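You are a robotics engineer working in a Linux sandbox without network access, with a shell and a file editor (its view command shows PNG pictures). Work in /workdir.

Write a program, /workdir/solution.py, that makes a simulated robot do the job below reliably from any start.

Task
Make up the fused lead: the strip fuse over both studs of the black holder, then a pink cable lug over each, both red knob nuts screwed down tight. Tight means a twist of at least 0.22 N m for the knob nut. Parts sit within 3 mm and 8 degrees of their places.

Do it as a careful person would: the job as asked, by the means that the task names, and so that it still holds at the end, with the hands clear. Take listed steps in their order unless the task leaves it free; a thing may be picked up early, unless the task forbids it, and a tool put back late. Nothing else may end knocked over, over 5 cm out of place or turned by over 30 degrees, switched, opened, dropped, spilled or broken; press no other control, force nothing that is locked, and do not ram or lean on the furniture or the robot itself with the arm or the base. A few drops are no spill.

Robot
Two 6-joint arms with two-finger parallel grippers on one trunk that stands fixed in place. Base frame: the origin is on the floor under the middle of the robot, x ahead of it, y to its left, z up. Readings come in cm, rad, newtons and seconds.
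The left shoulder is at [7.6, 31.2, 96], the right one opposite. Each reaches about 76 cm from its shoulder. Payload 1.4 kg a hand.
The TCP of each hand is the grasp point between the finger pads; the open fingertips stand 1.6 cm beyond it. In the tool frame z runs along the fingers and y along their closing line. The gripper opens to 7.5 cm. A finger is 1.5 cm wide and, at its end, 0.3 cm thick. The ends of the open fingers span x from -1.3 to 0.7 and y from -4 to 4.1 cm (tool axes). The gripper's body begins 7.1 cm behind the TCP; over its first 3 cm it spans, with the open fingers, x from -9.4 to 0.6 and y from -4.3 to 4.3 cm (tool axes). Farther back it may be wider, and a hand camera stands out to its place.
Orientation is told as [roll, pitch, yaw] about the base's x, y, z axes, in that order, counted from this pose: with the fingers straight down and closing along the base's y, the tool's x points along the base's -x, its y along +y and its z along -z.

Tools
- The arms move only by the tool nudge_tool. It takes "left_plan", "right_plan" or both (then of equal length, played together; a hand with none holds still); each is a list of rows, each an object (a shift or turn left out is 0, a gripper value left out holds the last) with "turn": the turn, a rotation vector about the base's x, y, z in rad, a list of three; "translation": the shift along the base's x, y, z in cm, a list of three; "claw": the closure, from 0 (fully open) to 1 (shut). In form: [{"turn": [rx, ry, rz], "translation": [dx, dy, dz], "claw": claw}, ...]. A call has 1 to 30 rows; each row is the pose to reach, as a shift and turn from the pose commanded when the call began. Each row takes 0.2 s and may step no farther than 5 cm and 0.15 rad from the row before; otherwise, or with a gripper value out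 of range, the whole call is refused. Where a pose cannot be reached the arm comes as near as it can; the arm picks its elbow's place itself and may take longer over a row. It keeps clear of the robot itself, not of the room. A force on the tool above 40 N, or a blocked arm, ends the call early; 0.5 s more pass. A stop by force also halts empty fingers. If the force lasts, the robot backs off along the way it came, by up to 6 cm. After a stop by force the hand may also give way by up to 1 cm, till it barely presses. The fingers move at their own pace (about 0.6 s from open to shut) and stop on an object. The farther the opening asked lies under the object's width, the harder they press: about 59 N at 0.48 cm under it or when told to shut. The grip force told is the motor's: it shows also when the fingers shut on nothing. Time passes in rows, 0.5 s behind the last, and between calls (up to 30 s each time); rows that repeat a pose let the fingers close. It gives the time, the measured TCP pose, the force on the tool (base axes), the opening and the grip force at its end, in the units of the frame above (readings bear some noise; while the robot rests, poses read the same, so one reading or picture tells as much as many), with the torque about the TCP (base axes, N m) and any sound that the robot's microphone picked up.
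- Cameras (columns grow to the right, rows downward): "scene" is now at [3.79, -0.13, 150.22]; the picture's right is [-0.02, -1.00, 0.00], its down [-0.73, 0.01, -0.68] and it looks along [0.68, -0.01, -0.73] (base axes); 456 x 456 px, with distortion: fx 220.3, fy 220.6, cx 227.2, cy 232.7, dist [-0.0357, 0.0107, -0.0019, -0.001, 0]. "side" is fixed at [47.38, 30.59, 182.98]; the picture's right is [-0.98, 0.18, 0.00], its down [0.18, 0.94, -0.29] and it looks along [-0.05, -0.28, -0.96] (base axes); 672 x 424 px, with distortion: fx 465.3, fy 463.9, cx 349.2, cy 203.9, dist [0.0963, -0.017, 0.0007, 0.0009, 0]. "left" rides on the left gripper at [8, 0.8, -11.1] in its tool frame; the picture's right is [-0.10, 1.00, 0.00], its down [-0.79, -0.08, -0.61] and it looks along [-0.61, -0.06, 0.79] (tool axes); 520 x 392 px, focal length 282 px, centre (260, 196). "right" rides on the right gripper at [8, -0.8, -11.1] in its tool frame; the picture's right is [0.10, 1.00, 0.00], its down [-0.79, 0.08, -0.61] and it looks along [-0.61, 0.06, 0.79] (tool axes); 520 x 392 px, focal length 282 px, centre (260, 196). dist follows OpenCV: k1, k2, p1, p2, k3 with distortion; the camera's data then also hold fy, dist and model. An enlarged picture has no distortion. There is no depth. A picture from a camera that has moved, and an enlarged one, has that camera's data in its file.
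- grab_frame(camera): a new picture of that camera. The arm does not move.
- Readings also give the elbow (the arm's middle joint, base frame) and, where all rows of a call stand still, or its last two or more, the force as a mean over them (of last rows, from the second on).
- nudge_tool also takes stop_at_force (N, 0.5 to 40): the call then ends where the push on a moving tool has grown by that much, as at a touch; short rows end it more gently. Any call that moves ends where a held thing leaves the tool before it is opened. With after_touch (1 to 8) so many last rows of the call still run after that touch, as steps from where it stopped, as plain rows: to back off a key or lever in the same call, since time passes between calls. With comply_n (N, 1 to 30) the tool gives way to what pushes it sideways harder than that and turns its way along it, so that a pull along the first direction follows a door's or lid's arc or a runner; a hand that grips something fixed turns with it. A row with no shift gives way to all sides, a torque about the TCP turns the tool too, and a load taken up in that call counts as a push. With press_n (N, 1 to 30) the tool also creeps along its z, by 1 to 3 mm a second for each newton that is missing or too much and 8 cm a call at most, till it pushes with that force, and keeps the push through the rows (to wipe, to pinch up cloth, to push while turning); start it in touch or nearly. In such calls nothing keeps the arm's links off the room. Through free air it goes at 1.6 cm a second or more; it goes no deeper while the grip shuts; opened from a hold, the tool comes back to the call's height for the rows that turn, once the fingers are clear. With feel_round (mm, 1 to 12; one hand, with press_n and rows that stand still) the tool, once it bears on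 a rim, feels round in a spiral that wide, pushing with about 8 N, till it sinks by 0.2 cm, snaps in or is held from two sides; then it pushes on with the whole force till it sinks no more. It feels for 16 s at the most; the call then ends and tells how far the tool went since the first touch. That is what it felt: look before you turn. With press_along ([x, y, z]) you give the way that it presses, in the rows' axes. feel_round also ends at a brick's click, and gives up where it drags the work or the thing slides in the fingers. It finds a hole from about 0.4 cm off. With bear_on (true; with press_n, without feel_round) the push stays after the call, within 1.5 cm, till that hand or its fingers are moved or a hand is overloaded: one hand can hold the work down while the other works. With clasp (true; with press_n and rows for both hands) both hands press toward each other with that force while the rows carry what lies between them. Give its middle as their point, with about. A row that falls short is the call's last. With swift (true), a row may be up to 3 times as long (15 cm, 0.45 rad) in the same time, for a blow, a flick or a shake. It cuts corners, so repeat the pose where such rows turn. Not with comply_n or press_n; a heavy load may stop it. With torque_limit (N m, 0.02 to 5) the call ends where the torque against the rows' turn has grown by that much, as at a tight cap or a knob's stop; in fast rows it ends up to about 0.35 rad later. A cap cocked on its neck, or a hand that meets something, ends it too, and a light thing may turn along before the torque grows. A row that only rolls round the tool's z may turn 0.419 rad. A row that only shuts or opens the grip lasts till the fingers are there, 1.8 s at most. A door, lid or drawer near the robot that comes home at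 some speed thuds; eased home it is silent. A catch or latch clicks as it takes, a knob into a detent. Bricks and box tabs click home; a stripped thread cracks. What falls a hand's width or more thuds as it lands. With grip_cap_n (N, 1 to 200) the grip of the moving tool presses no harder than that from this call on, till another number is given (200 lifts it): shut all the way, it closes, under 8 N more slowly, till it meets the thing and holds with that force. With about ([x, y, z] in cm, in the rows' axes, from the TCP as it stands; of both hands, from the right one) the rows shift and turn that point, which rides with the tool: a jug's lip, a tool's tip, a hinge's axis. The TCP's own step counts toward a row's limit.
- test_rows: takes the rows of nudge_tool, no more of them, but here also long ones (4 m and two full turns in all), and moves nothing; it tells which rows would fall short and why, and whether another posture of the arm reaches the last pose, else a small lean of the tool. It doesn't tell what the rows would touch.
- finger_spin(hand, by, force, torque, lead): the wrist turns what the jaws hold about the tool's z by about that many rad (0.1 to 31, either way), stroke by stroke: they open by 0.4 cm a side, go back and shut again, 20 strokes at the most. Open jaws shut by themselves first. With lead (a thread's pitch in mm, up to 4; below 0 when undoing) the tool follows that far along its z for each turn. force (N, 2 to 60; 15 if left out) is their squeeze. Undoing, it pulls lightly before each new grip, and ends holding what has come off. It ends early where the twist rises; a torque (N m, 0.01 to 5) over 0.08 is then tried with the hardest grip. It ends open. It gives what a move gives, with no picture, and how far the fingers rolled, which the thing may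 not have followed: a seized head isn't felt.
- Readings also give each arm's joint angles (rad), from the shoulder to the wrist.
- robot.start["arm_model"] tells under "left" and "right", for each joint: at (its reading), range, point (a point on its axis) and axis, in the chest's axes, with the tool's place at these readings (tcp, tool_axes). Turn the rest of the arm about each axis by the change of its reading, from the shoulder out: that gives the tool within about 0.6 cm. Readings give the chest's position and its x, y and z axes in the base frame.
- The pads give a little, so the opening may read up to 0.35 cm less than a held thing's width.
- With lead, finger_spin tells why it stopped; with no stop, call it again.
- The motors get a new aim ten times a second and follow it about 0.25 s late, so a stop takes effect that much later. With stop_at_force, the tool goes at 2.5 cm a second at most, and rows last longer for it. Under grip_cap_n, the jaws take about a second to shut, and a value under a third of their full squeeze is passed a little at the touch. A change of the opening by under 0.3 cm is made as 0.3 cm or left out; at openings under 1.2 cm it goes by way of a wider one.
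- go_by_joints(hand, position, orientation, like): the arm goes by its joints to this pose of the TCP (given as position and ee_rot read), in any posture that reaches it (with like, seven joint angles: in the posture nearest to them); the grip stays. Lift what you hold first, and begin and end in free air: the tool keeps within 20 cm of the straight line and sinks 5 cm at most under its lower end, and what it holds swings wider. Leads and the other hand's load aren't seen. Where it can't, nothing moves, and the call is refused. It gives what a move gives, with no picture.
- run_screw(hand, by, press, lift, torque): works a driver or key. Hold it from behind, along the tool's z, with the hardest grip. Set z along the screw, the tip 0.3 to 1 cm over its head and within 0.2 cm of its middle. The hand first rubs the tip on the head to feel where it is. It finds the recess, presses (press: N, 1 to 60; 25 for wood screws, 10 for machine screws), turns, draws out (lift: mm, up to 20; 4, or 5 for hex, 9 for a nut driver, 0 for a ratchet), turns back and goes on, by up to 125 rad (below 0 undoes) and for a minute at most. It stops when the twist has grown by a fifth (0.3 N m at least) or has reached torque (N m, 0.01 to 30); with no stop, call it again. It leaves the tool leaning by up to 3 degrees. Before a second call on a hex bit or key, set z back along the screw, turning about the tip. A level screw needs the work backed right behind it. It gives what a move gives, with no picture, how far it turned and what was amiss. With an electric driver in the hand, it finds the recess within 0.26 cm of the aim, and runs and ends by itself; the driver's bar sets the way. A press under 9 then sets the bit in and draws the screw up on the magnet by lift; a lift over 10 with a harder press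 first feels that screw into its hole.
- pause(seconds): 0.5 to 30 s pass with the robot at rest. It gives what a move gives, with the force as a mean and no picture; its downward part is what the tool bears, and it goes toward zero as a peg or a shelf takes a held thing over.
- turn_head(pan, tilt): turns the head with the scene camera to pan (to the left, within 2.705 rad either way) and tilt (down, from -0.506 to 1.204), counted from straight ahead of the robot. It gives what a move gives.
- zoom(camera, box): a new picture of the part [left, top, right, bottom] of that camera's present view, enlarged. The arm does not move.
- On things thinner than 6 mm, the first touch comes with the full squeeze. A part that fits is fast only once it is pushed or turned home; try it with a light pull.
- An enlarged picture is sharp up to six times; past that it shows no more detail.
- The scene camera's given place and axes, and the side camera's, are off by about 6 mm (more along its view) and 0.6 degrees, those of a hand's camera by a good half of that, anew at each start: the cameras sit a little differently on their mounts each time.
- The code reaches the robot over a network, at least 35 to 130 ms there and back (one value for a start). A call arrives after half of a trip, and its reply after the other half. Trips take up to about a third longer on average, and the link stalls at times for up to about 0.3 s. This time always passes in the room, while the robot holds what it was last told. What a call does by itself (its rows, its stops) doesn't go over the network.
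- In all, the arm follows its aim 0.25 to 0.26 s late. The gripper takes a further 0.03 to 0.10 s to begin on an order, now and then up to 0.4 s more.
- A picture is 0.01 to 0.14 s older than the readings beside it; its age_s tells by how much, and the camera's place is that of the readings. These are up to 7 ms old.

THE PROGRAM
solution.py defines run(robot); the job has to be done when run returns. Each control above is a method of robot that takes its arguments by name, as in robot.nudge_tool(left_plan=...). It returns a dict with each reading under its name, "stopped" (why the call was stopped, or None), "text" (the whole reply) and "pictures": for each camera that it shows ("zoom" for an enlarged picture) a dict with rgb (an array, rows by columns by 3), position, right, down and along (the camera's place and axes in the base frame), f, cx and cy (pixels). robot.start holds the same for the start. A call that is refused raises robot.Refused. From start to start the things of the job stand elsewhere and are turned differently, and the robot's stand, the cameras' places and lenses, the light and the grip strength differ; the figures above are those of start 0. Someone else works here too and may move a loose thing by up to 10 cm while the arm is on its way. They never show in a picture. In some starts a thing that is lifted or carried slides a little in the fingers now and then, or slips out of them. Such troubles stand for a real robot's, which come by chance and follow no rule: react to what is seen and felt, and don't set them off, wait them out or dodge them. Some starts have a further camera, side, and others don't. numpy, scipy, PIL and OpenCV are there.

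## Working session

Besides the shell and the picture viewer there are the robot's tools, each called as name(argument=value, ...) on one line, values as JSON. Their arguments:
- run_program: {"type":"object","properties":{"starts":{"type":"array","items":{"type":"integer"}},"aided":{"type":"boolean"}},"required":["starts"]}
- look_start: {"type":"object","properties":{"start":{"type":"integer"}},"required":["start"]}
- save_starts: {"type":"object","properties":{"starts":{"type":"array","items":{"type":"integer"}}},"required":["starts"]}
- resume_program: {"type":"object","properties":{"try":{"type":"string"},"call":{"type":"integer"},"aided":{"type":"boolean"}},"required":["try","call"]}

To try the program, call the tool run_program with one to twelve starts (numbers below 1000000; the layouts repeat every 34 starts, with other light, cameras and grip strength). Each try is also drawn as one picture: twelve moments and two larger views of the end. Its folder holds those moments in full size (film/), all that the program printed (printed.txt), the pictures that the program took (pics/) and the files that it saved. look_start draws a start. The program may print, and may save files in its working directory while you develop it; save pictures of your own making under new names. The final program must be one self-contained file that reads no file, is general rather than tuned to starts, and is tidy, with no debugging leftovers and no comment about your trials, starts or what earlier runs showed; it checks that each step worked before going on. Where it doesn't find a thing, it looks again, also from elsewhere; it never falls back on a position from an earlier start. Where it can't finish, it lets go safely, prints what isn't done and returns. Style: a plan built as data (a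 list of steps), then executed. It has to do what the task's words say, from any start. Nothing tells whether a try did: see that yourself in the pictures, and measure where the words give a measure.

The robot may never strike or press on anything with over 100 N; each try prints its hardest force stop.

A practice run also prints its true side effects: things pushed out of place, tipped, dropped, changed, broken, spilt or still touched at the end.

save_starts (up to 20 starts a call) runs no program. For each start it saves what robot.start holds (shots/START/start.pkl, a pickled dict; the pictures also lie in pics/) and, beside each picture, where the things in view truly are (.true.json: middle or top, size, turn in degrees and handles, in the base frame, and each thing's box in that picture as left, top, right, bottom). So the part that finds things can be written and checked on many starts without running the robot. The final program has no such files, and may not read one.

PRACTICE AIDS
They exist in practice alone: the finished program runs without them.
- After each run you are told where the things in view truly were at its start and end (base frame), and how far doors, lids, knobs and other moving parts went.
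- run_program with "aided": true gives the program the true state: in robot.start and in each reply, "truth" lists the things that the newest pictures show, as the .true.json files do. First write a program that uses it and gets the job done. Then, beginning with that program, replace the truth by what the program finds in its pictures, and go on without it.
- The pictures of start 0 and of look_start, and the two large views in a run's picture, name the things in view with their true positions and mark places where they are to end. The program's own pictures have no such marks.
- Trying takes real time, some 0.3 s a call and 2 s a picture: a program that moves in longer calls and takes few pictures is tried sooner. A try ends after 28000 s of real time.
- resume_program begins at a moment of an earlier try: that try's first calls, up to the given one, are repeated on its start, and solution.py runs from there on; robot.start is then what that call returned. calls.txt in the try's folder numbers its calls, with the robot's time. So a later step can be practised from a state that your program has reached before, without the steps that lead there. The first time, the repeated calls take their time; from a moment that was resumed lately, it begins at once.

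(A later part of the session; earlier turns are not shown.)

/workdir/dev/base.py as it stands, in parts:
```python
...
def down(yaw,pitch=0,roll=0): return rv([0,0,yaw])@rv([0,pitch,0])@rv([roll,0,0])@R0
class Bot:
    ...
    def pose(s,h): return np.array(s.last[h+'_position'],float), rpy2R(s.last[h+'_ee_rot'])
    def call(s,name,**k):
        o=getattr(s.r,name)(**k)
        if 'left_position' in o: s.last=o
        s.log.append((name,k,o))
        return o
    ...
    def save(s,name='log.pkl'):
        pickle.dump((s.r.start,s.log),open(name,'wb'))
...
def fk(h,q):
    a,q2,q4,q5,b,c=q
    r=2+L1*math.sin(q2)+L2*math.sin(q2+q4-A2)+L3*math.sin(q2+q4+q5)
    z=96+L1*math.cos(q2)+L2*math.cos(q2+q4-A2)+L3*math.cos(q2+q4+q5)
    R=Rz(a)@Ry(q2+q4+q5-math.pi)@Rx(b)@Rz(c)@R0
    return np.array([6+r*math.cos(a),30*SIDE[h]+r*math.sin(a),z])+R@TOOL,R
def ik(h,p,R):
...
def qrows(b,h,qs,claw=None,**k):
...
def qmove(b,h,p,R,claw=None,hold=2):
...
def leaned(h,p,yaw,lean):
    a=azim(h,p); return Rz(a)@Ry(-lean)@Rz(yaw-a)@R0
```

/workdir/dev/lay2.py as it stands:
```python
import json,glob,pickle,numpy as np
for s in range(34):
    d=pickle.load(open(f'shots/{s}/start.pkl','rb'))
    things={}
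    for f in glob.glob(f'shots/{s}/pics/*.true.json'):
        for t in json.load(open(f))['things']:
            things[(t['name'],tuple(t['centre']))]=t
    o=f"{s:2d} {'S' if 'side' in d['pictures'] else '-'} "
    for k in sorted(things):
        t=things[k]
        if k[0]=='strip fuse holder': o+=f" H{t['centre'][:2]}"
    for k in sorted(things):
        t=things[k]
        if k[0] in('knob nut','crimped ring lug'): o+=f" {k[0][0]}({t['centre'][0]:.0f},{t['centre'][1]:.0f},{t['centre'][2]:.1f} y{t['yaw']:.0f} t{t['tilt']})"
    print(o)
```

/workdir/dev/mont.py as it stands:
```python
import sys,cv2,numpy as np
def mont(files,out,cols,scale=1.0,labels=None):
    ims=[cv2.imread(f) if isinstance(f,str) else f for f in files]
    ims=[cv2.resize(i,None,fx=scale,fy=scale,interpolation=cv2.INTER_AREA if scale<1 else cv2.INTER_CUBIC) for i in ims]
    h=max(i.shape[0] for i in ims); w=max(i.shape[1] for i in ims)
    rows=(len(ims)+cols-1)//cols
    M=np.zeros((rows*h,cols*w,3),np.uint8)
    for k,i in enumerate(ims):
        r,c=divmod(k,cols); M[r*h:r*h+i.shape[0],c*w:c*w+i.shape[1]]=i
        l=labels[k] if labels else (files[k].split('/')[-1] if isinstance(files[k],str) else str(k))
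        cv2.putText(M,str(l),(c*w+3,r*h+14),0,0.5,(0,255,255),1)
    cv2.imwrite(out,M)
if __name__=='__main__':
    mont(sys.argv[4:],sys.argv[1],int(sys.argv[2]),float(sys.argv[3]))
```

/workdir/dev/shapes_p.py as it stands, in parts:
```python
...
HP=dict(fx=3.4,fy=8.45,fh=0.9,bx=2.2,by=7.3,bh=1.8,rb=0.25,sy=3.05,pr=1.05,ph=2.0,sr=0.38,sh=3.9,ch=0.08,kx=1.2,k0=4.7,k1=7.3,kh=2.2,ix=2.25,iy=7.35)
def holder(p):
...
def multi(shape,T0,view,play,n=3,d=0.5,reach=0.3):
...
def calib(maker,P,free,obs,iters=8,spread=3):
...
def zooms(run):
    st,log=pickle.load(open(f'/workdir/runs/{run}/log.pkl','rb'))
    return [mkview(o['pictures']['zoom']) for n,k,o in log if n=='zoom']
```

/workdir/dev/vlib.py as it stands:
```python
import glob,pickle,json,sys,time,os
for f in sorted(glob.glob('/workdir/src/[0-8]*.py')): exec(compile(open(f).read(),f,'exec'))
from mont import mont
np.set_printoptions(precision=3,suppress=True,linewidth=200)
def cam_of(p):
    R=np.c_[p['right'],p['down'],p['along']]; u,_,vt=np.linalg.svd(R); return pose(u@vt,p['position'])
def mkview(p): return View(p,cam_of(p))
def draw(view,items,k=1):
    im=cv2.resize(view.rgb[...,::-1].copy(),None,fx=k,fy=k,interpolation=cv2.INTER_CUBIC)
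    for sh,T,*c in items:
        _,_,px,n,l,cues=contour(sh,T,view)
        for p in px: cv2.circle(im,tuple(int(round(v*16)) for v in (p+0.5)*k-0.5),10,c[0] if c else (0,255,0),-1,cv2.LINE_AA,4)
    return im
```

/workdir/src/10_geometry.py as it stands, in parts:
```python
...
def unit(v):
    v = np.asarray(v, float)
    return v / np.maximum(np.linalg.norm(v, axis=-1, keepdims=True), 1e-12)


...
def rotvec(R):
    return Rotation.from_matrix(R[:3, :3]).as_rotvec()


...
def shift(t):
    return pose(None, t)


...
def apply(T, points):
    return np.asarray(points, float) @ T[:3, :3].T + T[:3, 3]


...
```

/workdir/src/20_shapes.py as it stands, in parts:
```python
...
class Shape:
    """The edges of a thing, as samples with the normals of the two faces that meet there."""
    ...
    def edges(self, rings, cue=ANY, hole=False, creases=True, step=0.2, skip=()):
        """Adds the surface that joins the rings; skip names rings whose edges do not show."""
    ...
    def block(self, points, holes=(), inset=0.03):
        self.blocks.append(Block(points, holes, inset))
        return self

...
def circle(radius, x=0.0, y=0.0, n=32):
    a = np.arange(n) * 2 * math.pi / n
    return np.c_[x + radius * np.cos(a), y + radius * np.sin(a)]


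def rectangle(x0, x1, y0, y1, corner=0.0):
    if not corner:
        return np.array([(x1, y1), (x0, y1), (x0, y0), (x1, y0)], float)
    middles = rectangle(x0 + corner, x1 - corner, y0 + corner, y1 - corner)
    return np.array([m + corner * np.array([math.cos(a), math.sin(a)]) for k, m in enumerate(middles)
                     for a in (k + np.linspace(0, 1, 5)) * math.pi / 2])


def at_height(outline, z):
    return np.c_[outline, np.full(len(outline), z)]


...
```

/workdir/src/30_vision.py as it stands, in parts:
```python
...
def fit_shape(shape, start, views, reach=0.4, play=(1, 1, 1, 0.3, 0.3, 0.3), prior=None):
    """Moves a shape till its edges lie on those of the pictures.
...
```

View /workdir/dev/m1.png

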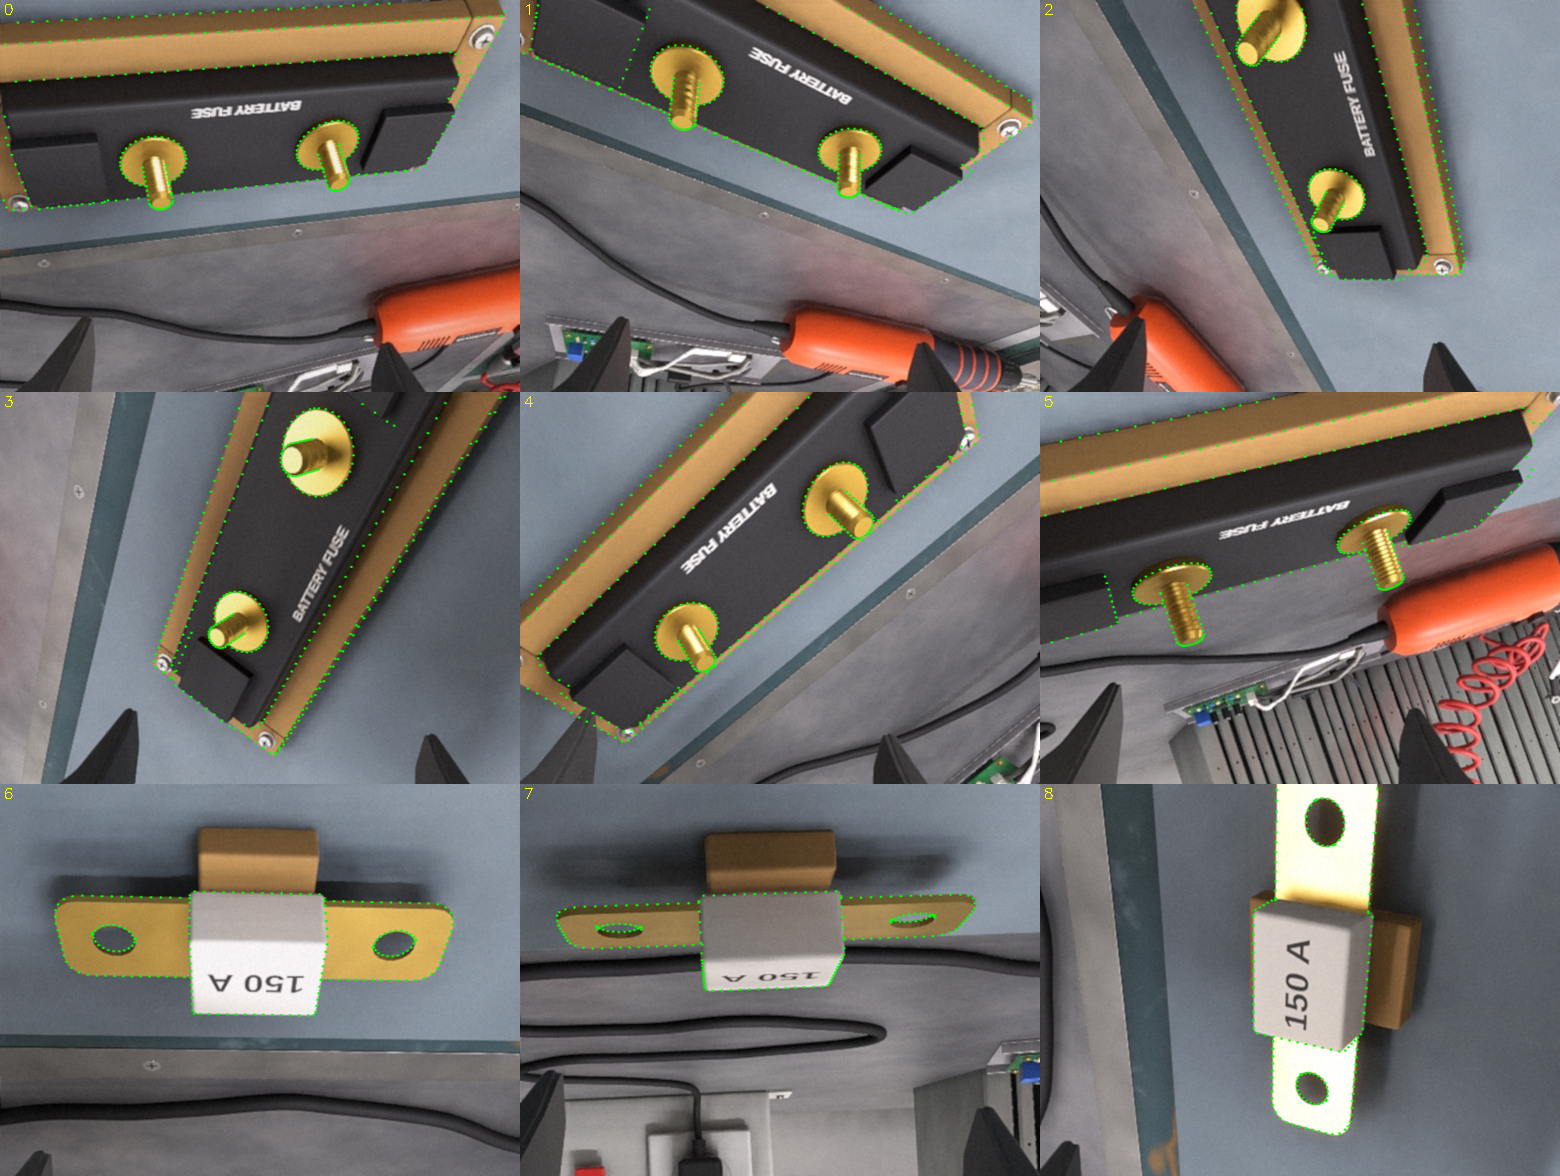

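View /workdir/dev/m2.png

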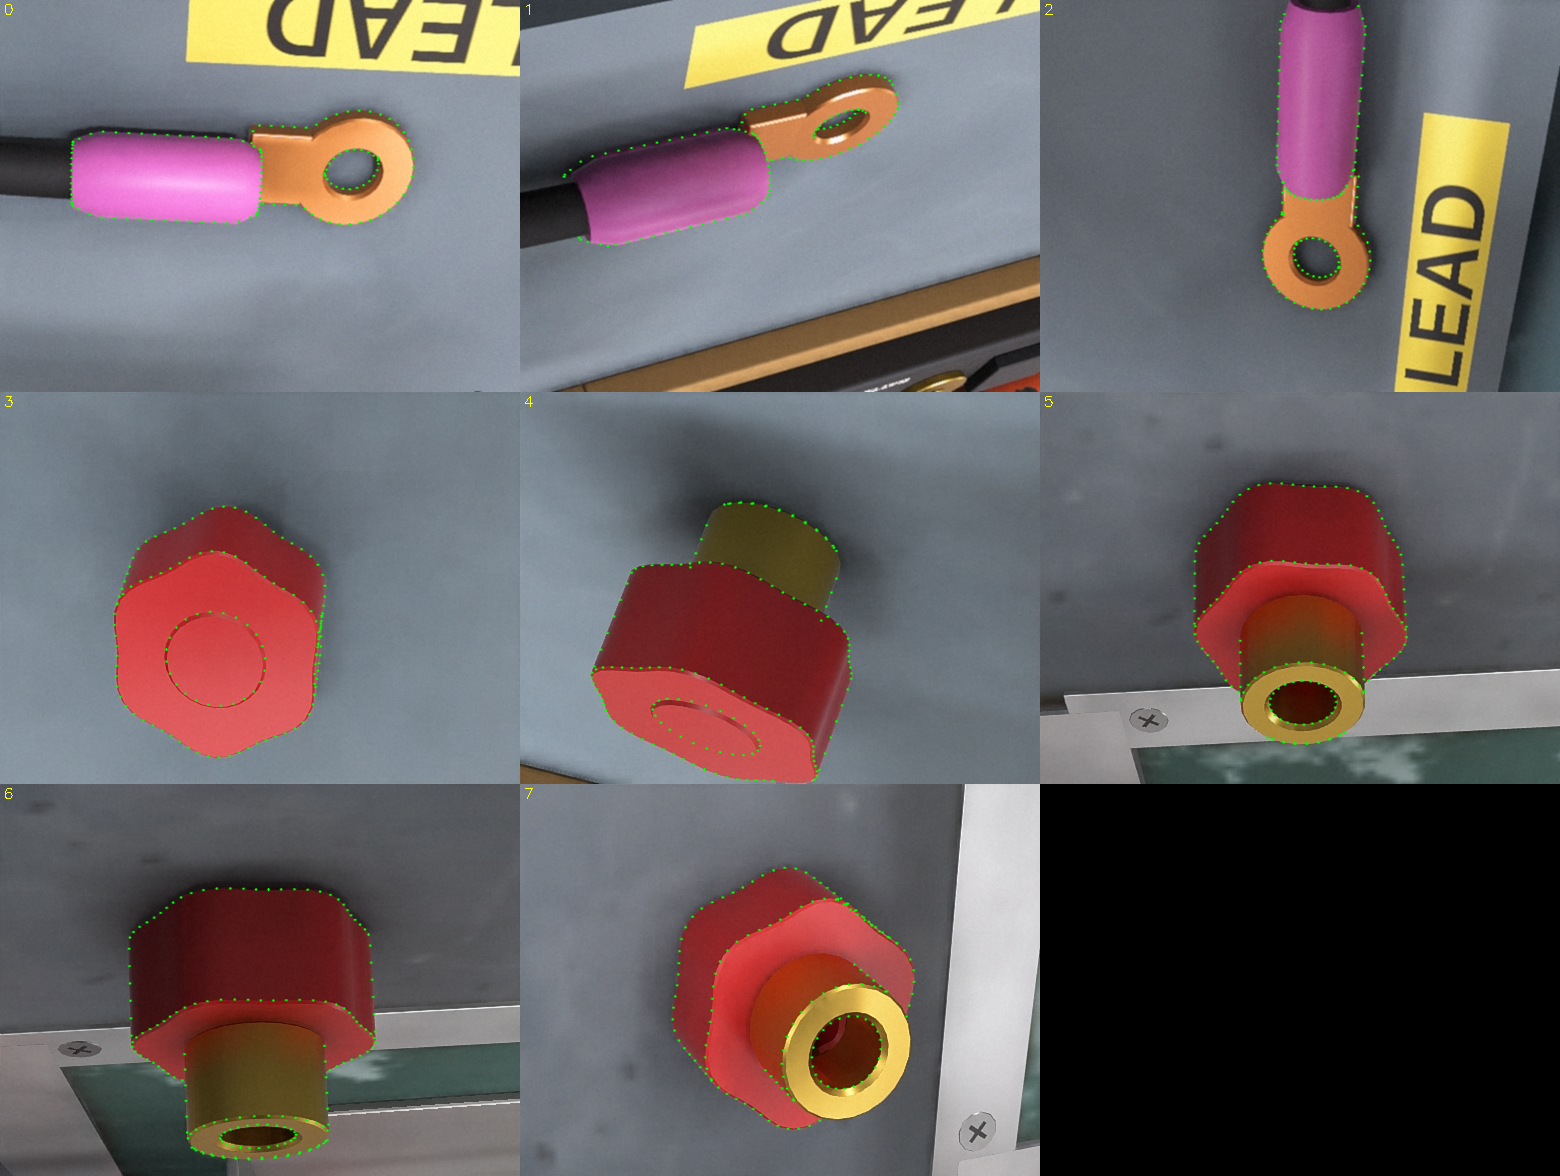

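```bash
cd /workdir/dev && cat > e5.py <<'E'
def run(robot):
    b=Bot(robot); np.set_printoptions(precision=1,suppress=True,linewidth=200)
    h='right'; rng=np.random.default_rng(1)
    qmove(b,'left',[22,50,98],down(0.8))
    P=np.array([48,-8,88.]); R=leaned(h,P,0.5,0.3); q0=ik(h,P,R); D=np.array([6,22,16,13,13,13])/1000
    qmove(b,h,P,R,hold=3)
    def err(q):
        p,Rm=b.pose(h); return (p-fk(h,q)[0])*10,(ik(h,p,Rm)-q)*1000
    def trial(name,fn,n=8):
        E=[];Q=[]
        for i in range(n):
            q=ik(h,P+rng.uniform(-.3,.3,3),R); fn(q); e,dq=err(q); E.append(e); Q.append(dq)
        print(name,'pos mean',np.mean(E,0),'sd',np.std(E,0),'q mean',np.mean(Q,0),'sd',np.std(Q,0))
    sg=np.array([1,1,-1,1,1,1])
    for amp,n,rep in [(2.5,12,1),(2.0,20,1),(1.6,20,1),(2.5,28,1),(2.5,10,2)]:
        trial(f'dither {amp} {n} {rep}',lambda q:qrows(b,h,[q+sg*D*(amp-(amp-.8)*i/n)*(-1)**i for i in range(n) for _ in range(rep)]+[q]))
    for back,n in [(2.0,6),(2.0,16),(4.0,8)]:
        def app(q):
            p,Rr=fk(h,q); qb=ik(h,p+[0,0,back],Rr)+np.array([.02,0,0,0,.04,.04])
            qrows(b,h,[qb]*3+[qb+(q-qb)*(i+1)/n for i in range(n)]+[q]*2)
        trial(f'approach {back} {n}',app)
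    # slow descent, step by step
    for st in (0.15,0.4):
        qmove(b,h,P+[0,0,4],R,hold=3); qmove(b,h,P+[0,0,1],R,hold=3)
        for i in range(12):
            q=ik(h,P+[0,0,1-st*(i+1)],R); qrows(b,h,[q]); print(st,*err(q))
    b.call('pause',seconds=3); print(*err(q))
    b.save()
E
cat base.py e5.py > ../solution.py
```

```text
(no output)
```

run_program(starts=[24,7], aided=true)

```text
start 24: the program ran to its end; ended at 311 s after 95 calls; force stops 0; side effects: none; picture: runs/008_start24/film.png
truly, at the start (base frame, cm): strip fuse middle [44.5, -17.0, 80.9], turned -90.0 degrees; crimped ring lug middle [36.7, 3.0, 80.0], turned 90.0 degrees; crimped ring lug middle [32.9, -16.2, 80.0], turned 30.0 degrees; knob nut middle [39.3, 20.5, 80.6], turned -43.0 degrees; knob nut middle [27.1, 5.3, 80.6], turned 32.0 degrees; short power cable middle [42.4, -10.6, 79.9]; short power cable middle [36.8, 14.0, 79.9]; fused lead pallet middle [37.0, 2.0, 79.1], turned -90.0 degrees; strip fuse holder middle [42.5, 2.0, 81.3], turned -90.0 degrees; direction switch middle [61.1, 24.1, 82.6], slid to 0.0 (shut 0.0, open 0.9); electric screwdriver middle [61.5, 23.8, 80.2], turned -83.0 degrees; screwdriver cord middle [68.6, -16.8, 78.5]
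truly, at the end (base frame, cm): strip fuse middle [44.5, -17.0, 80.9], turned -90.0 degrees; crimped ring lug middle [36.7, 3.0, 80.0], turned 90.0 degrees; crimped ring lug middle [32.9, -16.2, 80.0], turned 30.0 degrees; knob nut middle [39.3, 20.5, 80.6], turned -43.0 degrees; knob nut middle [27.1, 5.3, 80.6], turned 32.0 degrees; short power cable middle [42.4, -10.6, 79.9]; strip fuse holder middle [42.5, 2.0, 81.3], turned -90.0 degrees; fused lead pallet middle [37.0, 2.0, 79.1], turned -90.0 degrees; screwdriver cord middle [68.6, -16.8, 78.5]; short power cable middle [36.8, 14.0, 79.9]; electric screwdriver middle [61.5, 23.8, 80.2], turned -83.0 degrees; direction switch middle [61.1, 24.1, 82.6], slid to 0.0 (shut 0.0, open 0.9); wired front panel middle [78.6, 10.5, 79.6], turned -77.0 degrees; screwdriver trigger middle [63.1, 28.7, 80.2], turned to -0.0 degrees (shut 0.0, open 6.0); small panel lug middle [73.0, 25.9, 78.2], turned -171.0 degrees; screwdriver bit middle [59.5, 37.9, 80.2], turned to -0.0 degrees (shut 0.0, open 360.0)
truly, parts that move: direction switch slides from 0 (shut) to 9 (open) mm: 0 at the start, 0 to 0 on the way, 0 at the end; screwdriver bit turns from 0 (shut) to 360 (open) degrees: -0 at the start, -0 to -0 on the way, -0 at the end; torque ring turns from -60 (shut) to 60 (open) degrees: -0 at the start, -0 to -0 on the way, -0 at the end; screwdriver trigger turns from 0 (shut) to 6 (open) degrees: -0 at the start, -0 to -0 on the way, -0 at the end
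her 2.5 12 1 pos mean [-2.4 -0.3 -4.3] sd [0.7 0.9 1.9] q mean [0.4 6.9 4.2 2.1 4.6 1.3] sd [1.9 5.6 3.9 2.  1.5 2. ]
dither 2.0 20 1 pos mean [-2.5 -0.3 -4.6] sd [0.6 0.7 3.4] q mean [0.6 8.7 2.  4.5 4.2 2.3] sd [1.1 8.1 3.5 3.1 0.5 1.7]
dither 1.6 20 1 pos mean [-2.   0.  -3.3] sd [1.2 1.  3. ] q mean [0.6 4.8 3.8 1.3 4.3 0.6] sd [ 2.5 10.1  6.6  3.5  1.3  3.4]
dither 2.5 28 1 pos mean [-1.7 -0.4 -4.5] sd [0.6 0.7 2.3] q mean [-0.4  8.8  1.5  2.2  4.   1.2] sd [1.9 6.5 3.8 2.8 1.1 1.3]
dither 2.5 10 2 pos mean [-1.2 -0.5 -2.1] sd [0.4 0.4 0.9] q mean [-0.1  3.9  0.8  3.2  0.3 -1.5] sd [0.8 1.9 3.  2.1 1.1 0.8]
approach 2.0 6 pos mean [-2.2  4.4  1.8] sd [0.6 0.5 3.5] q mean [  6.7   4.4 -15.1  15.3  13.7  13.2] sd [0.9 8.1 5.  3.9 1.8 1.5]
approach 2.0 16 pos mean [-1.8  4.7  2.9] sd [0.5 0.4 2.4] q mean [  6.8   2.4 -15.9  15.   13.7  12.3] sd [0.4 6.6 5.2 4.1 1.8 1.2]
approach 4.0 8 pos mean [-2.   4.9  3.5] sd [0.3 0.2 1.4] q mean [  7.5   1.8 -17.4  16.9  13.4  12.5] sd [0.5 3.6 3.1 3.  1.3 1.1]
0.15 [-3.   3.3 -1.7] [  5.8   9.2 -10.2  13.2  12.2  10. ]
0.15 [-2.3  3.5 -0.3] [  5.8   8.4 -14.1  14.9  11.    9. ]
0.15 [-2.4  3.9 -0.3] [  6.6   8.9 -14.9  15.2  10.7   8.2]
0.15 [-2.4  3.8  0.2] [  6.1   6.2 -12.1  13.1  12.2   9.7]
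0.15 [-2.   3.9  0.8] [  5.8   5.4 -13.   12.8  12.3   9.9]
0.15 [-1.5  4.1  1.8] [  5.7   5.1 -16.2  14.3  12.4  10. ]
0.15 [-1.   4.5  3.3] [  5.9   3.7 -19.6  16.1  12.4   9.8]
0.15 [-2.1  3.9  2.2] [  5.9   1.9 -12.4  13.7  12.4   9.8]
0.15 [-1.5  4.2  3. ] [  5.9   2.2 -15.9  14.9  12.4   9.9]
0.15 [-0.6  4.6  4.6] [  5.7   2.3 -22.1  18.   12.3   9. ]
0.15 [-1.   4.5  4. ] [  5.9   0.7 -17.1  14.6  12.2   8.8]
0.15 [-1.2  4.5  4.1] [  6.1  -0.2 -15.9  14.3  12.1   8.7]
0.4 [-2.   4.   0.4] [  6.4   8.1 -16.2  15.3  11.1   9.4]
0.4 [-2.1  4.   1.8] [  6.5   6.8 -19.6  20.   11.1   9.3]
0.4 [-2.8  3.7  1.7] [  6.6   3.3 -13.2  17.1  11.1   9.2]
0.4 [-2.1  4.1  3. ] [  6.7   1.6 -15.1  16.7  11.1   9.1]
0.4 [-1.8  4.2  4.6] [  6.5  -1.6 -15.8  17.5  11.    8.3]
0.4 [-1.8  4.   5.6] [  6.1  -5.1 -13.6  16.9  11.1   8.6]
0.4 [-0.4  5.   8.3] [  6.2  -7.3 -19.9  18.4  12.6   9.5]
0.4 [-1.1  4.7  8.5] [  6.3 -11.2 -14.   16.5  12.6   9.4]
0.4 [ 0.3  5.2 11.3] [  5.8 -14.8 -18.3  17.3  12.6   8.9]
0.4 [ 0.4  5.2 12.5] [  5.7 -17.1 -19.2  19.5  12.6   8.9]
0.4 [ 0.7  5.5 14.4] [  6.2 -21.7 -18.5  19.4  11.9   9.3]
0.4 [ 0.7  5.6 14.4] [  6.4 -22.1 -17.8  19.1  11.8   9.2]
[ 1.2  5.9 13.8] [  6.5 -21.1 -16.9  15.1  11.5   8.1]

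start 7: the program ran to its end; ended at 313 s after 95 calls; force stops 0; side effects: none; picture: runs/008_start7/film.png
truly, at the start (base frame, cm): strip fuse middle [54.5, -32.0, 80.9], turned -90.0 degrees; crimped ring lug middle [36.7, -1.8, 80.0], turned 10.0 degrees; crimped ring lug middle [41.6, -25.9, 80.0], turned -40.0 degrees; knob nut middle [42.2, -9.5, 80.6], turned -130.0 degrees; knob nut middle [40.0, 3.5, 80.6], turned -8.0 degrees; short power cable middle [50.0, -33.0, 79.9]; short power cable middle [47.5, 0.1, 79.9]; fused lead pallet middle [47.0, -13.0, 79.1], turned -90.0 degrees; strip fuse holder middle [52.5, -13.0, 81.3], turned -90.0 degrees
truly, at the end (base frame, cm): strip fuse middle [54.5, -32.0, 80.9], turned -90.0 degrees; crimped ring lug middle [36.7, -1.8, 80.0], turned 10.0 degrees; crimped ring lug middle [41.6, -25.9, 80.0], turned -40.0 degrees; knob nut middle [42.2, -9.5, 80.6], turned -130.0 degrees; knob nut middle [40.0, 3.5, 80.6], turned -8.0 degrees; strip fuse holder middle [52.5, -13.0, 81.3], turned -90.0 degrees; fused lead pallet middle [47.0, -13.0, 79.1], turned -90.0 degrees; short power cable middle [47.5, 0.1, 79.9]; short power cable middle [50.0, -33.0, 79.9]; electric screwdriver middle [71.5, 8.8, 80.2], turned -83.0 degrees; direction switch middle [71.1, 9.1, 82.6], slid to 0.0 (shut 0.0, open 0.9); torque ring middle [70.0, 18.8, 80.2], turned to -0.0 degrees (shut -60.0, open 60.0); screwdriver bit middle [69.5, 22.9, 80.2], turned to -0.0 degrees (shut 0.0, open 360.0); screwdriver cord middle [78.6, -31.8, 78.5]; wired front panel middle [88.6, -4.5, 79.6], turned -77.0 degrees
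truly, parts that move: torque ring turns from -60 (shut) to 60 (open) degrees: -0 at the start, -0 to -0 on the way, -0 at the end; screwdriver bit turns from 0 (shut) to 360 (open) degrees: -0 at the start, -0 to -0 on the way, -0 at the end; direction switch slides from 0 (shut) to 9 (open) mm: 0 at the start, 0 to 0 on the way, 0 at the end
dither 2.5 12 1 pos mean [-1.5 -0.7 -4.8] sd [0.6 1.2 2.6] q mean [-0.4  8.2  3.8 -0.   2.5  3.6] sd [2.2 5.3 3.6 2.  0.9 1.6]
dither 2.0 20 1 pos mean [-1.4 -0.5 -4.2] sd [0.6 0.8 3.4] q mean [0.5 7.8 2.4 0.8 0.9 3.6] sd [1.7 8.  3.8 3.  0.7 1.6]
dither 1.6 20 1 pos mean [-1.9 -0.5 -3.8] sd [1.  0.9 2.6] q mean [ 0.8  4.9  5.8 -0.2  0.9  1.5] sd [2.4 9.8 7.2 3.1 1.1 2.9]
dither 2.5 28 1 pos mean [-1.7 -0.4 -4.6] sd [0.4 0.8 2.4] q mean [ 0.6  7.3  4.7 -0.7  1.   1.4] sd [1.8 6.8 2.8 1.9 1.2 0.9]
dither 2.5 10 2 pos mean [-1.  -0.9 -2.8] sd [0.6 0.5 1. ] q mean [-0.5  3.3  4.8 -1.3 -0.9  0.1] sd [1.  1.8 4.7 3.  1.4 1.7]
approach 2.0 6 pos mean [-2.2  4.1  2.3] sd [0.6 0.6 3.3] q mean [  6.7   2.9 -14.5  15.6  12.2  13.6] sd [1.2 7.9 2.9 2.8 1.5 1.9]
approach 2.0 16 pos mean [-1.9  4.1  3.6] sd [0.4 0.4 2.2] q mean [  7.3   0.5 -15.4  16.1   9.7  13. ] sd [1.1 6.6 4.4 4.1 2.2 2.1]
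approach 4.0 8 pos mean [-1.6  4.1  2.8] sd [0.5 0.4 1.3] q mean [  7.    0.7 -12.3  11.9   9.8  13.1] sd [0.7 4.5 6.2 5.  1.7 1.7]
0.15 [-3.4  3.6 -1.8] [ 8.2  5.9 -4.   8.2  7.3  6.8]
0.15 [-3.4  3.4 -1.6] [ 7.8  5.4 -3.9  8.6  7.4  7.1]
0.15 [-3.3  3.8 -1.1] [ 8.4  6.4 -7.7 11.3  7.2  6.5]
0.15 [-2.4  4.   0.4] [ 7.9  4.2 -9.3 10.2  7.8  8. ]
0.15 [-2.1  4.1  0.4] [  7.7   5.6 -11.7  11.2   7.8   8.1]
0.15 [-3.2  3.6 -0.8] [ 7.9  4.  -4.6  8.6  7.7  7.9]
0.15 [-2.5  3.6  0.6] [ 7.2  2.7 -7.6 10.   7.9  8.6]
0.15 [-2.   3.9  1.6] [ 7.2  1.4 -9.1  9.8  8.   8.6]
0.15 [-1.7  3.3  1.9] [ 5.8  1.1 -9.8 10.7  7.8  8. ]
0.15 [-1.3  4.1  2.5] [  6.9   1.8 -13.1  11.4   7.6   6.9]
0.15 [-0.7  4.2  3.7] [  6.5  -0.8 -13.1   9.9   7.8   7.3]
0.15 [-1.5  3.7  3. ] [  6.4  -0.3 -11.5  11.9   7.7   7.5]
0.4 [-2.3  3.3  0.7] [  6.5   5.2 -12.3  14.3   7.5   7.4]
0.4 [-2.1  3.5  1.4] [  6.6   3.7 -12.5  13.8   7.5   7.2]
0.4 [-1.7  3.8  2.5] [  6.8   1.9 -13.4  13.6   7.6   7.1]
0.4 [-3.4  2.9  1.1] [ 6.8 -0.6 -4.1 11.9  7.4  7.1]
0.4 [-1.1  4.1  4.5] [  6.7  -3.3 -12.   11.4   7.7   7.1]
0.4 [-1.9  3.5  4.7] [ 6.4 -6.  -8.5 12.6  7.8  7.5]
0.4 [-1.2  3.9  6.3] [  6.4  -7.1 -12.7  14.9   7.8   7.4]
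0.4 [-0.9  3.9  7.7] [  6.1 -11.5 -10.3  12.9   8.    7.7]
0.4 [-0.2  4.5 10.2] [  6.4 -15.3 -13.3  14.7   8.7   9.2]
0.4 [-0.4  4.4 11.1] [  6.4 -19.5  -9.5  13.1   8.7   9.2]
0.4 [ 0.   4.4 12.2] [  6.  -21.6 -10.2  13.9   8.9   9.6]
0.4 [ 0.6  5.1 14. ] [  6.6 -25.2 -10.7  12.9   8.8   8.9]
[ 1.   5.3 13.9] [  7.3 -25.2  -9.9  10.2   6.3   7.3]
```

```bash
cd /workdir; ls runs; head -8 runs/*_start24/printed.txt; echo; head -8 runs/*_start7/printed.txt
```

```text
003_start0
004_start0
005_start0
006_start0
007_start0
008_start24
008_start7
dither 2.5 12 1 pos mean [-2.4 -0.3 -4.3] sd [0.7 0.9 1.9] q mean [0.4 6.9 4.2 2.1 4.6 1.3] sd [1.9 5.6 3.9 2.  1.5 2. ]
dither 2.0 20 1 pos mean [-2.5 -0.3 -4.6] sd [0.6 0.7 3.4] q mean [0.6 8.7 2.  4.5 4.2 2.3] sd [1.1 8.1 3.5 3.1 0.5 1.7]
dither 1.6 20 1 pos mean [-2.   0.  -3.3] sd [1.2 1.  3. ] q mean [0.6 4.8 3.8 1.3 4.3 0.6] sd [ 2.5 10.1  6.6  3.5  1.3  3.4]
dither 2.5 28 1 pos mean [-1.7 -0.4 -4.5] sd [0.6 0.7 2.3] q mean [-0.4  8.8  1.5  2.2  4.   1.2] sd [1.9 6.5 3.8 2.8 1.1 1.3]
dither 2.5 10 2 pos mean [-1.2 -0.5 -2.1] sd [0.4 0.4 0.9] q mean [-0.1  3.9  0.8  3.2  0.3 -1.5] sd [0.8 1.9 3.  2.1 1.1 0.8]
approach 2.0 6 pos mean [-2.2  4.4  1.8] sd [0.6 0.5 3.5] q mean [  6.7   4.4 -15.1  15.3  13.7  13.2] sd [0.9 8.1 5.  3.9 1.8 1.5]
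approach 2.0 16 pos mean [-1.8  4.7  2.9] sd [0.5 0.4 2.4] q mean [  6.8   2.4 -15.9  15.   13.7  12.3] sd [0.4 6.6 5.2 4.1 1.8 1.2]
approach 4.0 8 pos mean [-2.   4.9  3.5] sd [0.3 0.2 1.4] q mean [  7.5   1.8 -17.4  16.9  13.4  12.5] sd [0.5 3.6 3.1 3.  1.3 1.1]

dither 2.5 12 1 pos mean [-1.5 -0.7 -4.8] sd [0.6 1.2 2.6] q mean [-0.4  8.2  3.8 -0.   2.5  3.6] sd [2.2 5.3 3.6 2.  0.9 1.6]
dither 2.0 20 1 pos mean [-1.4 -0.5 -4.2] sd [0.6 0.8 3.4] q mean [0.5 7.8 2.4 0.8 0.9 3.6] sd [1.7 8.  3.8 3.  0.7 1.6]
dither 1.6 20 1 pos mean [-1.9 -0.5 -3.8] sd [1.  0.9 2.6] q mean [ 0.8  4.9  5.8 -0.2  0.9  1.5] sd [2.4 9.8 7.2 3.1 1.1 2.9]
dither 2.5 28 1 pos mean [-1.7 -0.4 -4.6] sd [0.4 0.8 2.4] q mean [ 0.6  7.3  4.7 -0.7  1.   1.4] sd [1.8 6.8 2.8 1.9 1.2 0.9]
dither 2.5 10 2 pos mean [-1.  -0.9 -2.8] sd [0.6 0.5 1. ] q mean [-0.5  3.3  4.8 -1.3 -0.9  0.1] sd [1.  1.8 4.7 3.  1.4 1.7]
approach 2.0 6 pos mean [-2.2  4.1  2.3] sd [0.6 0.6 3.3] q mean [  6.7   2.9 -14.5  15.6  12.2  13.6] sd [1.2 7.9 2.9 2.8 1.5 1.9]
approach 2.0 16 pos mean [-1.9  4.1  3.6] sd [0.4 0.4 2.2] q mean [  7.3   0.5 -15.4  16.1   9.7  13. ] sd [1.1 6.6 4.4 4.1 2.2 2.1]
approach 4.0 8 pos mean [-1.6  4.1  2.8] sd [0.5 0.4 1.3] q mean [  7.    0.7 -12.3  11.9   9.8  13.1] sd [0.7 4.5 6.2 5.  1.7 1.7]
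```

```bash
cd /workdir/dev && cat > t3.py <<'E'
from vlib import *
ims=[]
def pd(p,P):
    C=cam_of(p); l=apply(inv(C),P); K=np.array([[p['f'],0,p['cx']],[0,p['fy'],p['cy']],[0,0,1]])
    return cv2.projectPoints(l,np.zeros(3),np.zeros(3),K,p['dist'])[0][:,0]
for s,c in [(1,'scene'),(10,'scene'),(1,'side'),(2,'side'),(7,'side'),(6,'side')]:
    p=pickle.load(open(f'../shots/{s}/start.pkl','rb'))['pictures'][c]; im=p['rgb'][...,::-1].copy()
    for z,x,col in[(89,12,(0,255,0)),(89,-12,(0,255,0)),(85,13,(0,0,255))]:
        for u in pd(p,np.array([[x,y,z] for y in range(-45,46,3)],float)): cv2.circle(im,tuple(map(int,u)),1,col,-1)
    ims.append(im)
mont(ims,'m1.png',3)
E
python3 t3.py
```

```text
(no output)
```

View /workdir/dev/m1.png

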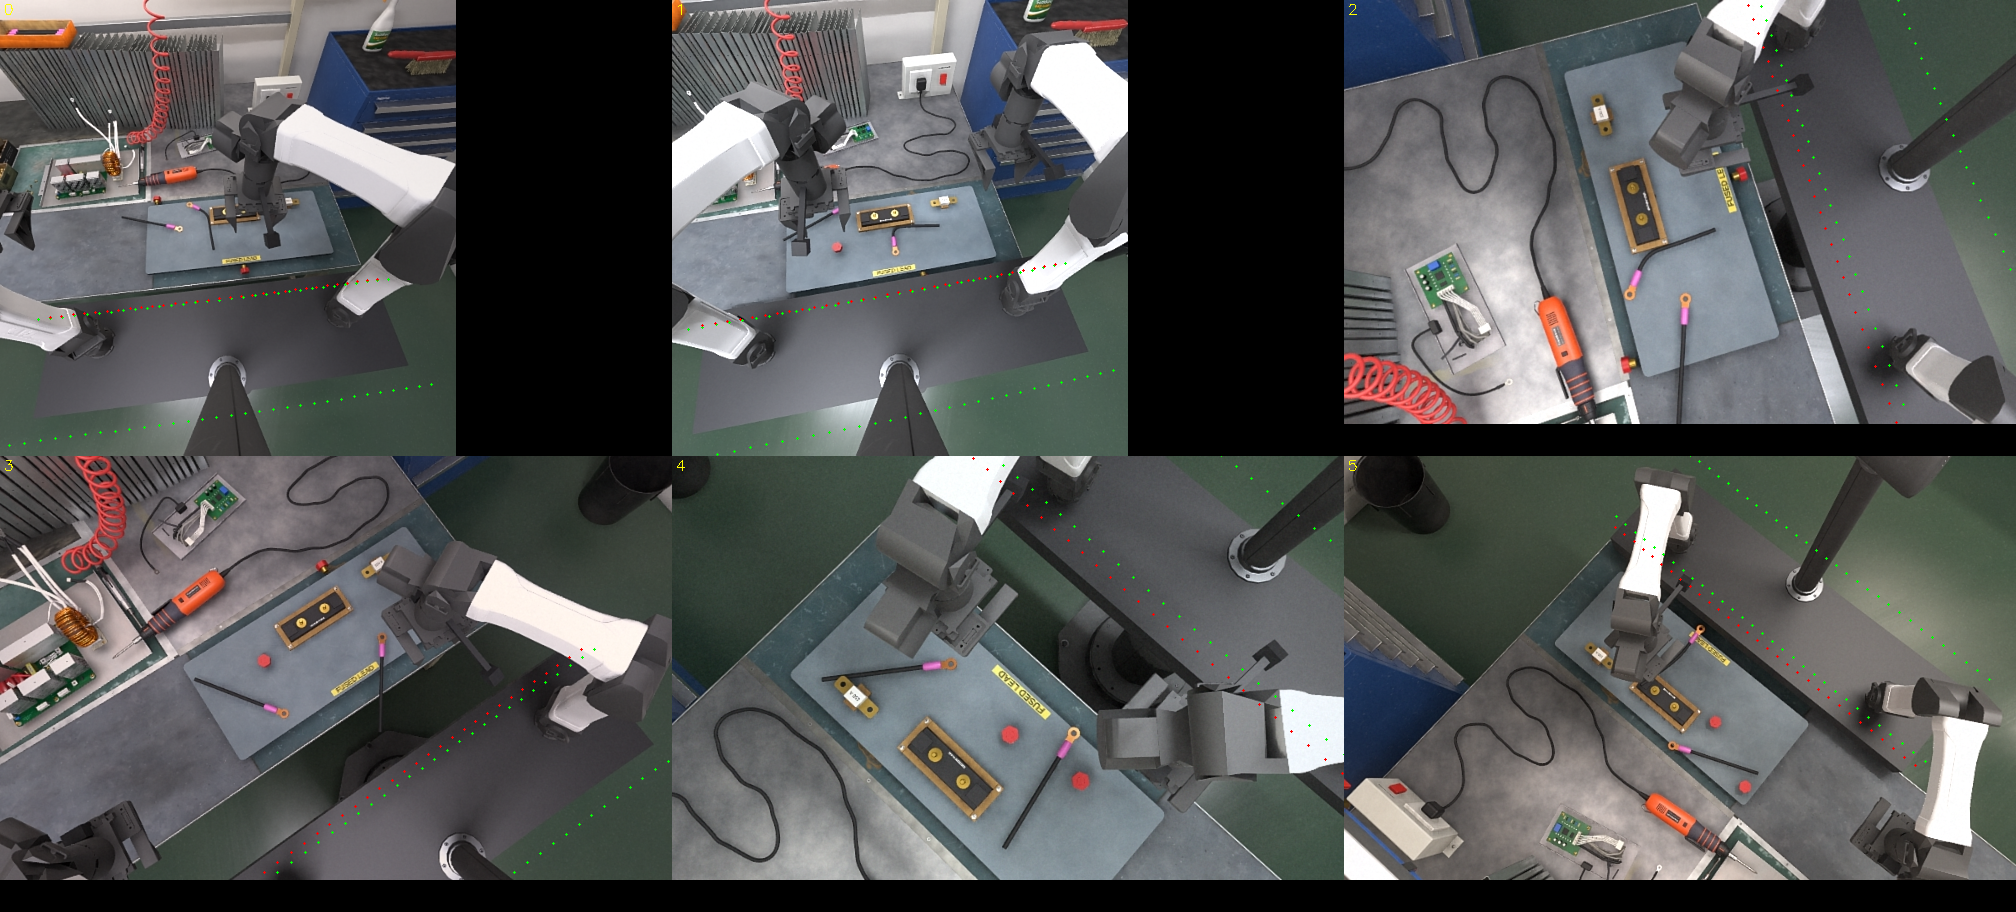

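```bash
cd /workdir/dev && cat > t3.py <<'E'
from vlib import *
def P(s,c): return pickle.load(open(f'../shots/{s}/start.pkl','rb'))['pictures'][c]
def K(p): return np.array([[p['f'],0,p['cx']],[0,p['fy'],p['cy']],[0,0,1]])
def ray(p,u):
    n=cv2.undistortPoints(np.array([[u]],float),K(p),p['dist'])[0,0]; return p['position'],unit(cam_of(p)[:3,:3]@[*n,1])
def tri(rs):
    A=sum(np.eye(3)-np.outer(d,d) for o,d in rs); return np.linalg.solve(A,sum((np.eye(3)-np.outer(d,d))@o for o,d in rs))
print(tri([ray(P(1,'scene'),(36,416)),ray(P(10,'scene'),(21,433)),ray(P(2,'side'),(653,288))]))
for z in(88,89,90):
  for u in [(407,365),(230,290)]:
    o,d=ray(P(1,'scene'),u); print(o+d*(z-o[2])/d[2])
def pd(p,Q): return cv2.projectPoints(apply(inv(cam_of(p)),Q),np.zeros(3),np.zeros(3),K(p),p['dist'])[0][:,0]
ims=[]
for s,c in [(3,'side'),(1,'side'),(7,'side'),(6,'side')]:
    p=P(s,c); im=np.clip((p['rgb'][...,::-1]/255.)**0.6*255,0,255).astype(np.uint8).copy()
    for z,x,col in[(89.9,15,(0,255,0)),(86,15,(0,0,255))]:
        for u in pd(p,np.array([[x,y,z] for y in range(-42,43,3)],float)): cv2.circle(im,tuple(map(int,u)),1,col,-1)
    ims.append(im)
mont(ims,'m1.png',2)
E
python3 t3.py
```

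```text
[  6.308  -7.345 155.498]
[ -7.836 -41.81   88.   ]
[14.433 -2.902 88.   ]
[ -7.675 -41.126  89.   ]
[14.223 -2.866 89.   ]
[ -7.514 -40.441  90.   ]
[14.013 -2.83  90.   ]
```

View /workdir/dev/m1.png

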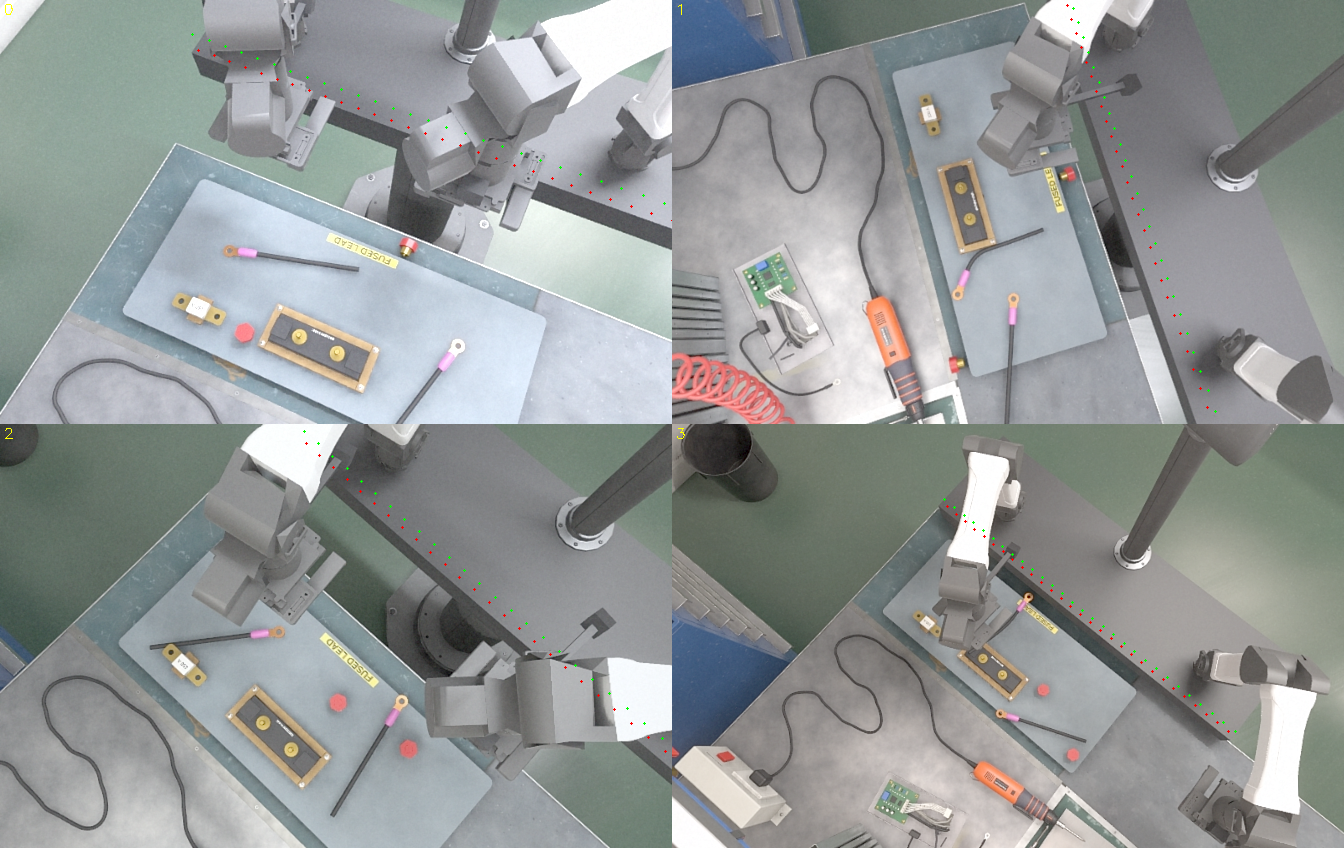

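```bash
cd /workdir/dev && cat >> shapes_p.py <<'E'
GP=dict(xf=0.62,xt=-0.6,z0=1.6,t0=0.22,z1=-0.9,x1=-3.3,t1=0.75,z2=-4.9,x2=-8.5,t2=2.2,i2=0.15)
def fingers(p,gap):
    s=Shape()
    for k in(-1,1):
        ring=lambda xb,i,t,z: at_height(rectangle(xb,p['xf'],*sorted([k*(gap/2+i),k*(gap/2+t)])),z)
        rs=[ring(p['xt'],0,p['t0'],p['z0']),ring(p['x1'],0,p['t1'],p['z1']),ring(p['x2'],p['i2'],p['t2'],p['z2'])]
        s.edges(rs,DARK,creases=False,skip=(1,2)).block(rs[:2]).block(rs[1:])
    return s
E
cat > c2.py <<'E'
from shapes_p import *
V=zooms('006_start0'); ims=[]
P=dict(HP,fx=3.42,fy=8.52,fh=0.79,bx=2.2,bh=2.1,rb=0.25,pr=1.1,ph=2.24,sh=3.85,kx=1.3,kh=2.4)
sh=holder(P); T0=shift([52.5,-3,79.4]); obs=[(v,multi(sh,T0,v,(.5,.5,.5,.08,.08,.08)).pose) for v in V[:6]]
for _ in range(3): P,obs=calib(holder,P,[k for k in HP if k not in('sy',)],obs,spread=3)
print({k:round(float(v),3) for k,v in P.items()}); sh=holder(P)
for v,T in obs: print(fit_shape(sh,T,[v],0.03).match,T[:3,3]-T0[:3,3],rotvec(T)/DEG)
ims=[draw(v,[(sh,T)],2) for v,T in (obs[3],obs[5])]
# fingers
st,log=pickle.load(open('../runs/007_start0/log.pkl','rb'))
def tool_of(o,h): return pose(Rotation.from_euler('xyz',o[h+'_ee_rot']).as_matrix()@np.diag([-1.,1,-1]),o[h+'_position'])
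last=st;k=0
for n,kk,o in log:
    if 'right_position' in o: last=o
    if n=='zoom' and kk['camera']=='right':
        k+=1
        if k in(1,4):
            v=mkview(o['pictures']['zoom']); T=tool_of(last,'right'); sh=fingers(GP,last['right_finger_gap'])
            f=fit_shape(sh,T,[v],0.3,(.4,.4,.4,.006,.006,.006)); print(f.match,(inv(T)@f.pose)[:3,3]); 
            if k==1: d=inv(T)@f.pose
            ims.append(draw(v,[(sh,T@d)],2))
mont(ims,'m1.png',2,0.9)
E
python3 c2.py
```

```text
{'fx': 3.413, 'fy': 8.543, 'fh': 0.771, 'bx': 2.272, 'by': 7.3, 'bh': 2.156, 'rb': 0.754, 'sy': 3.05, 'pr': 1.094, 'ph': 2.251, 'sr': 0.386, 'sh': 3.868, 'ch': 0.14, 'kx': 1.3, 'k0': 4.728, 'k1': 7.231, 'kh': 2.44, 'ix': 2.224, 'iy': 7.302}
0.5935419713480112 [-0.34  -0.466 -0.41 ] [0.408 3.341 3.033]
0.5564276506747552 [-0.252 -0.392 -0.46 ] [-0.22   3.337  3.078]
0.6541172369706877 [-0.092 -0.214 -0.554] [-0.006  2.915  3.145]
0.5757396205477817 [-0.098  0.084 -0.71 ] [0.211 3.158 2.993]
0.6288939850537477 [-0.474 -0.394 -0.187] [1.458 2.574 2.912]
0.5350641292773717 [-0.135 -0.417 -0.562] [-0.661  3.132  3.34 ]
0.32236401803094566 [-0.098 -0.037 -0.265]
0.4072109797926879 [-0.024 -0.051 -0.414]
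```

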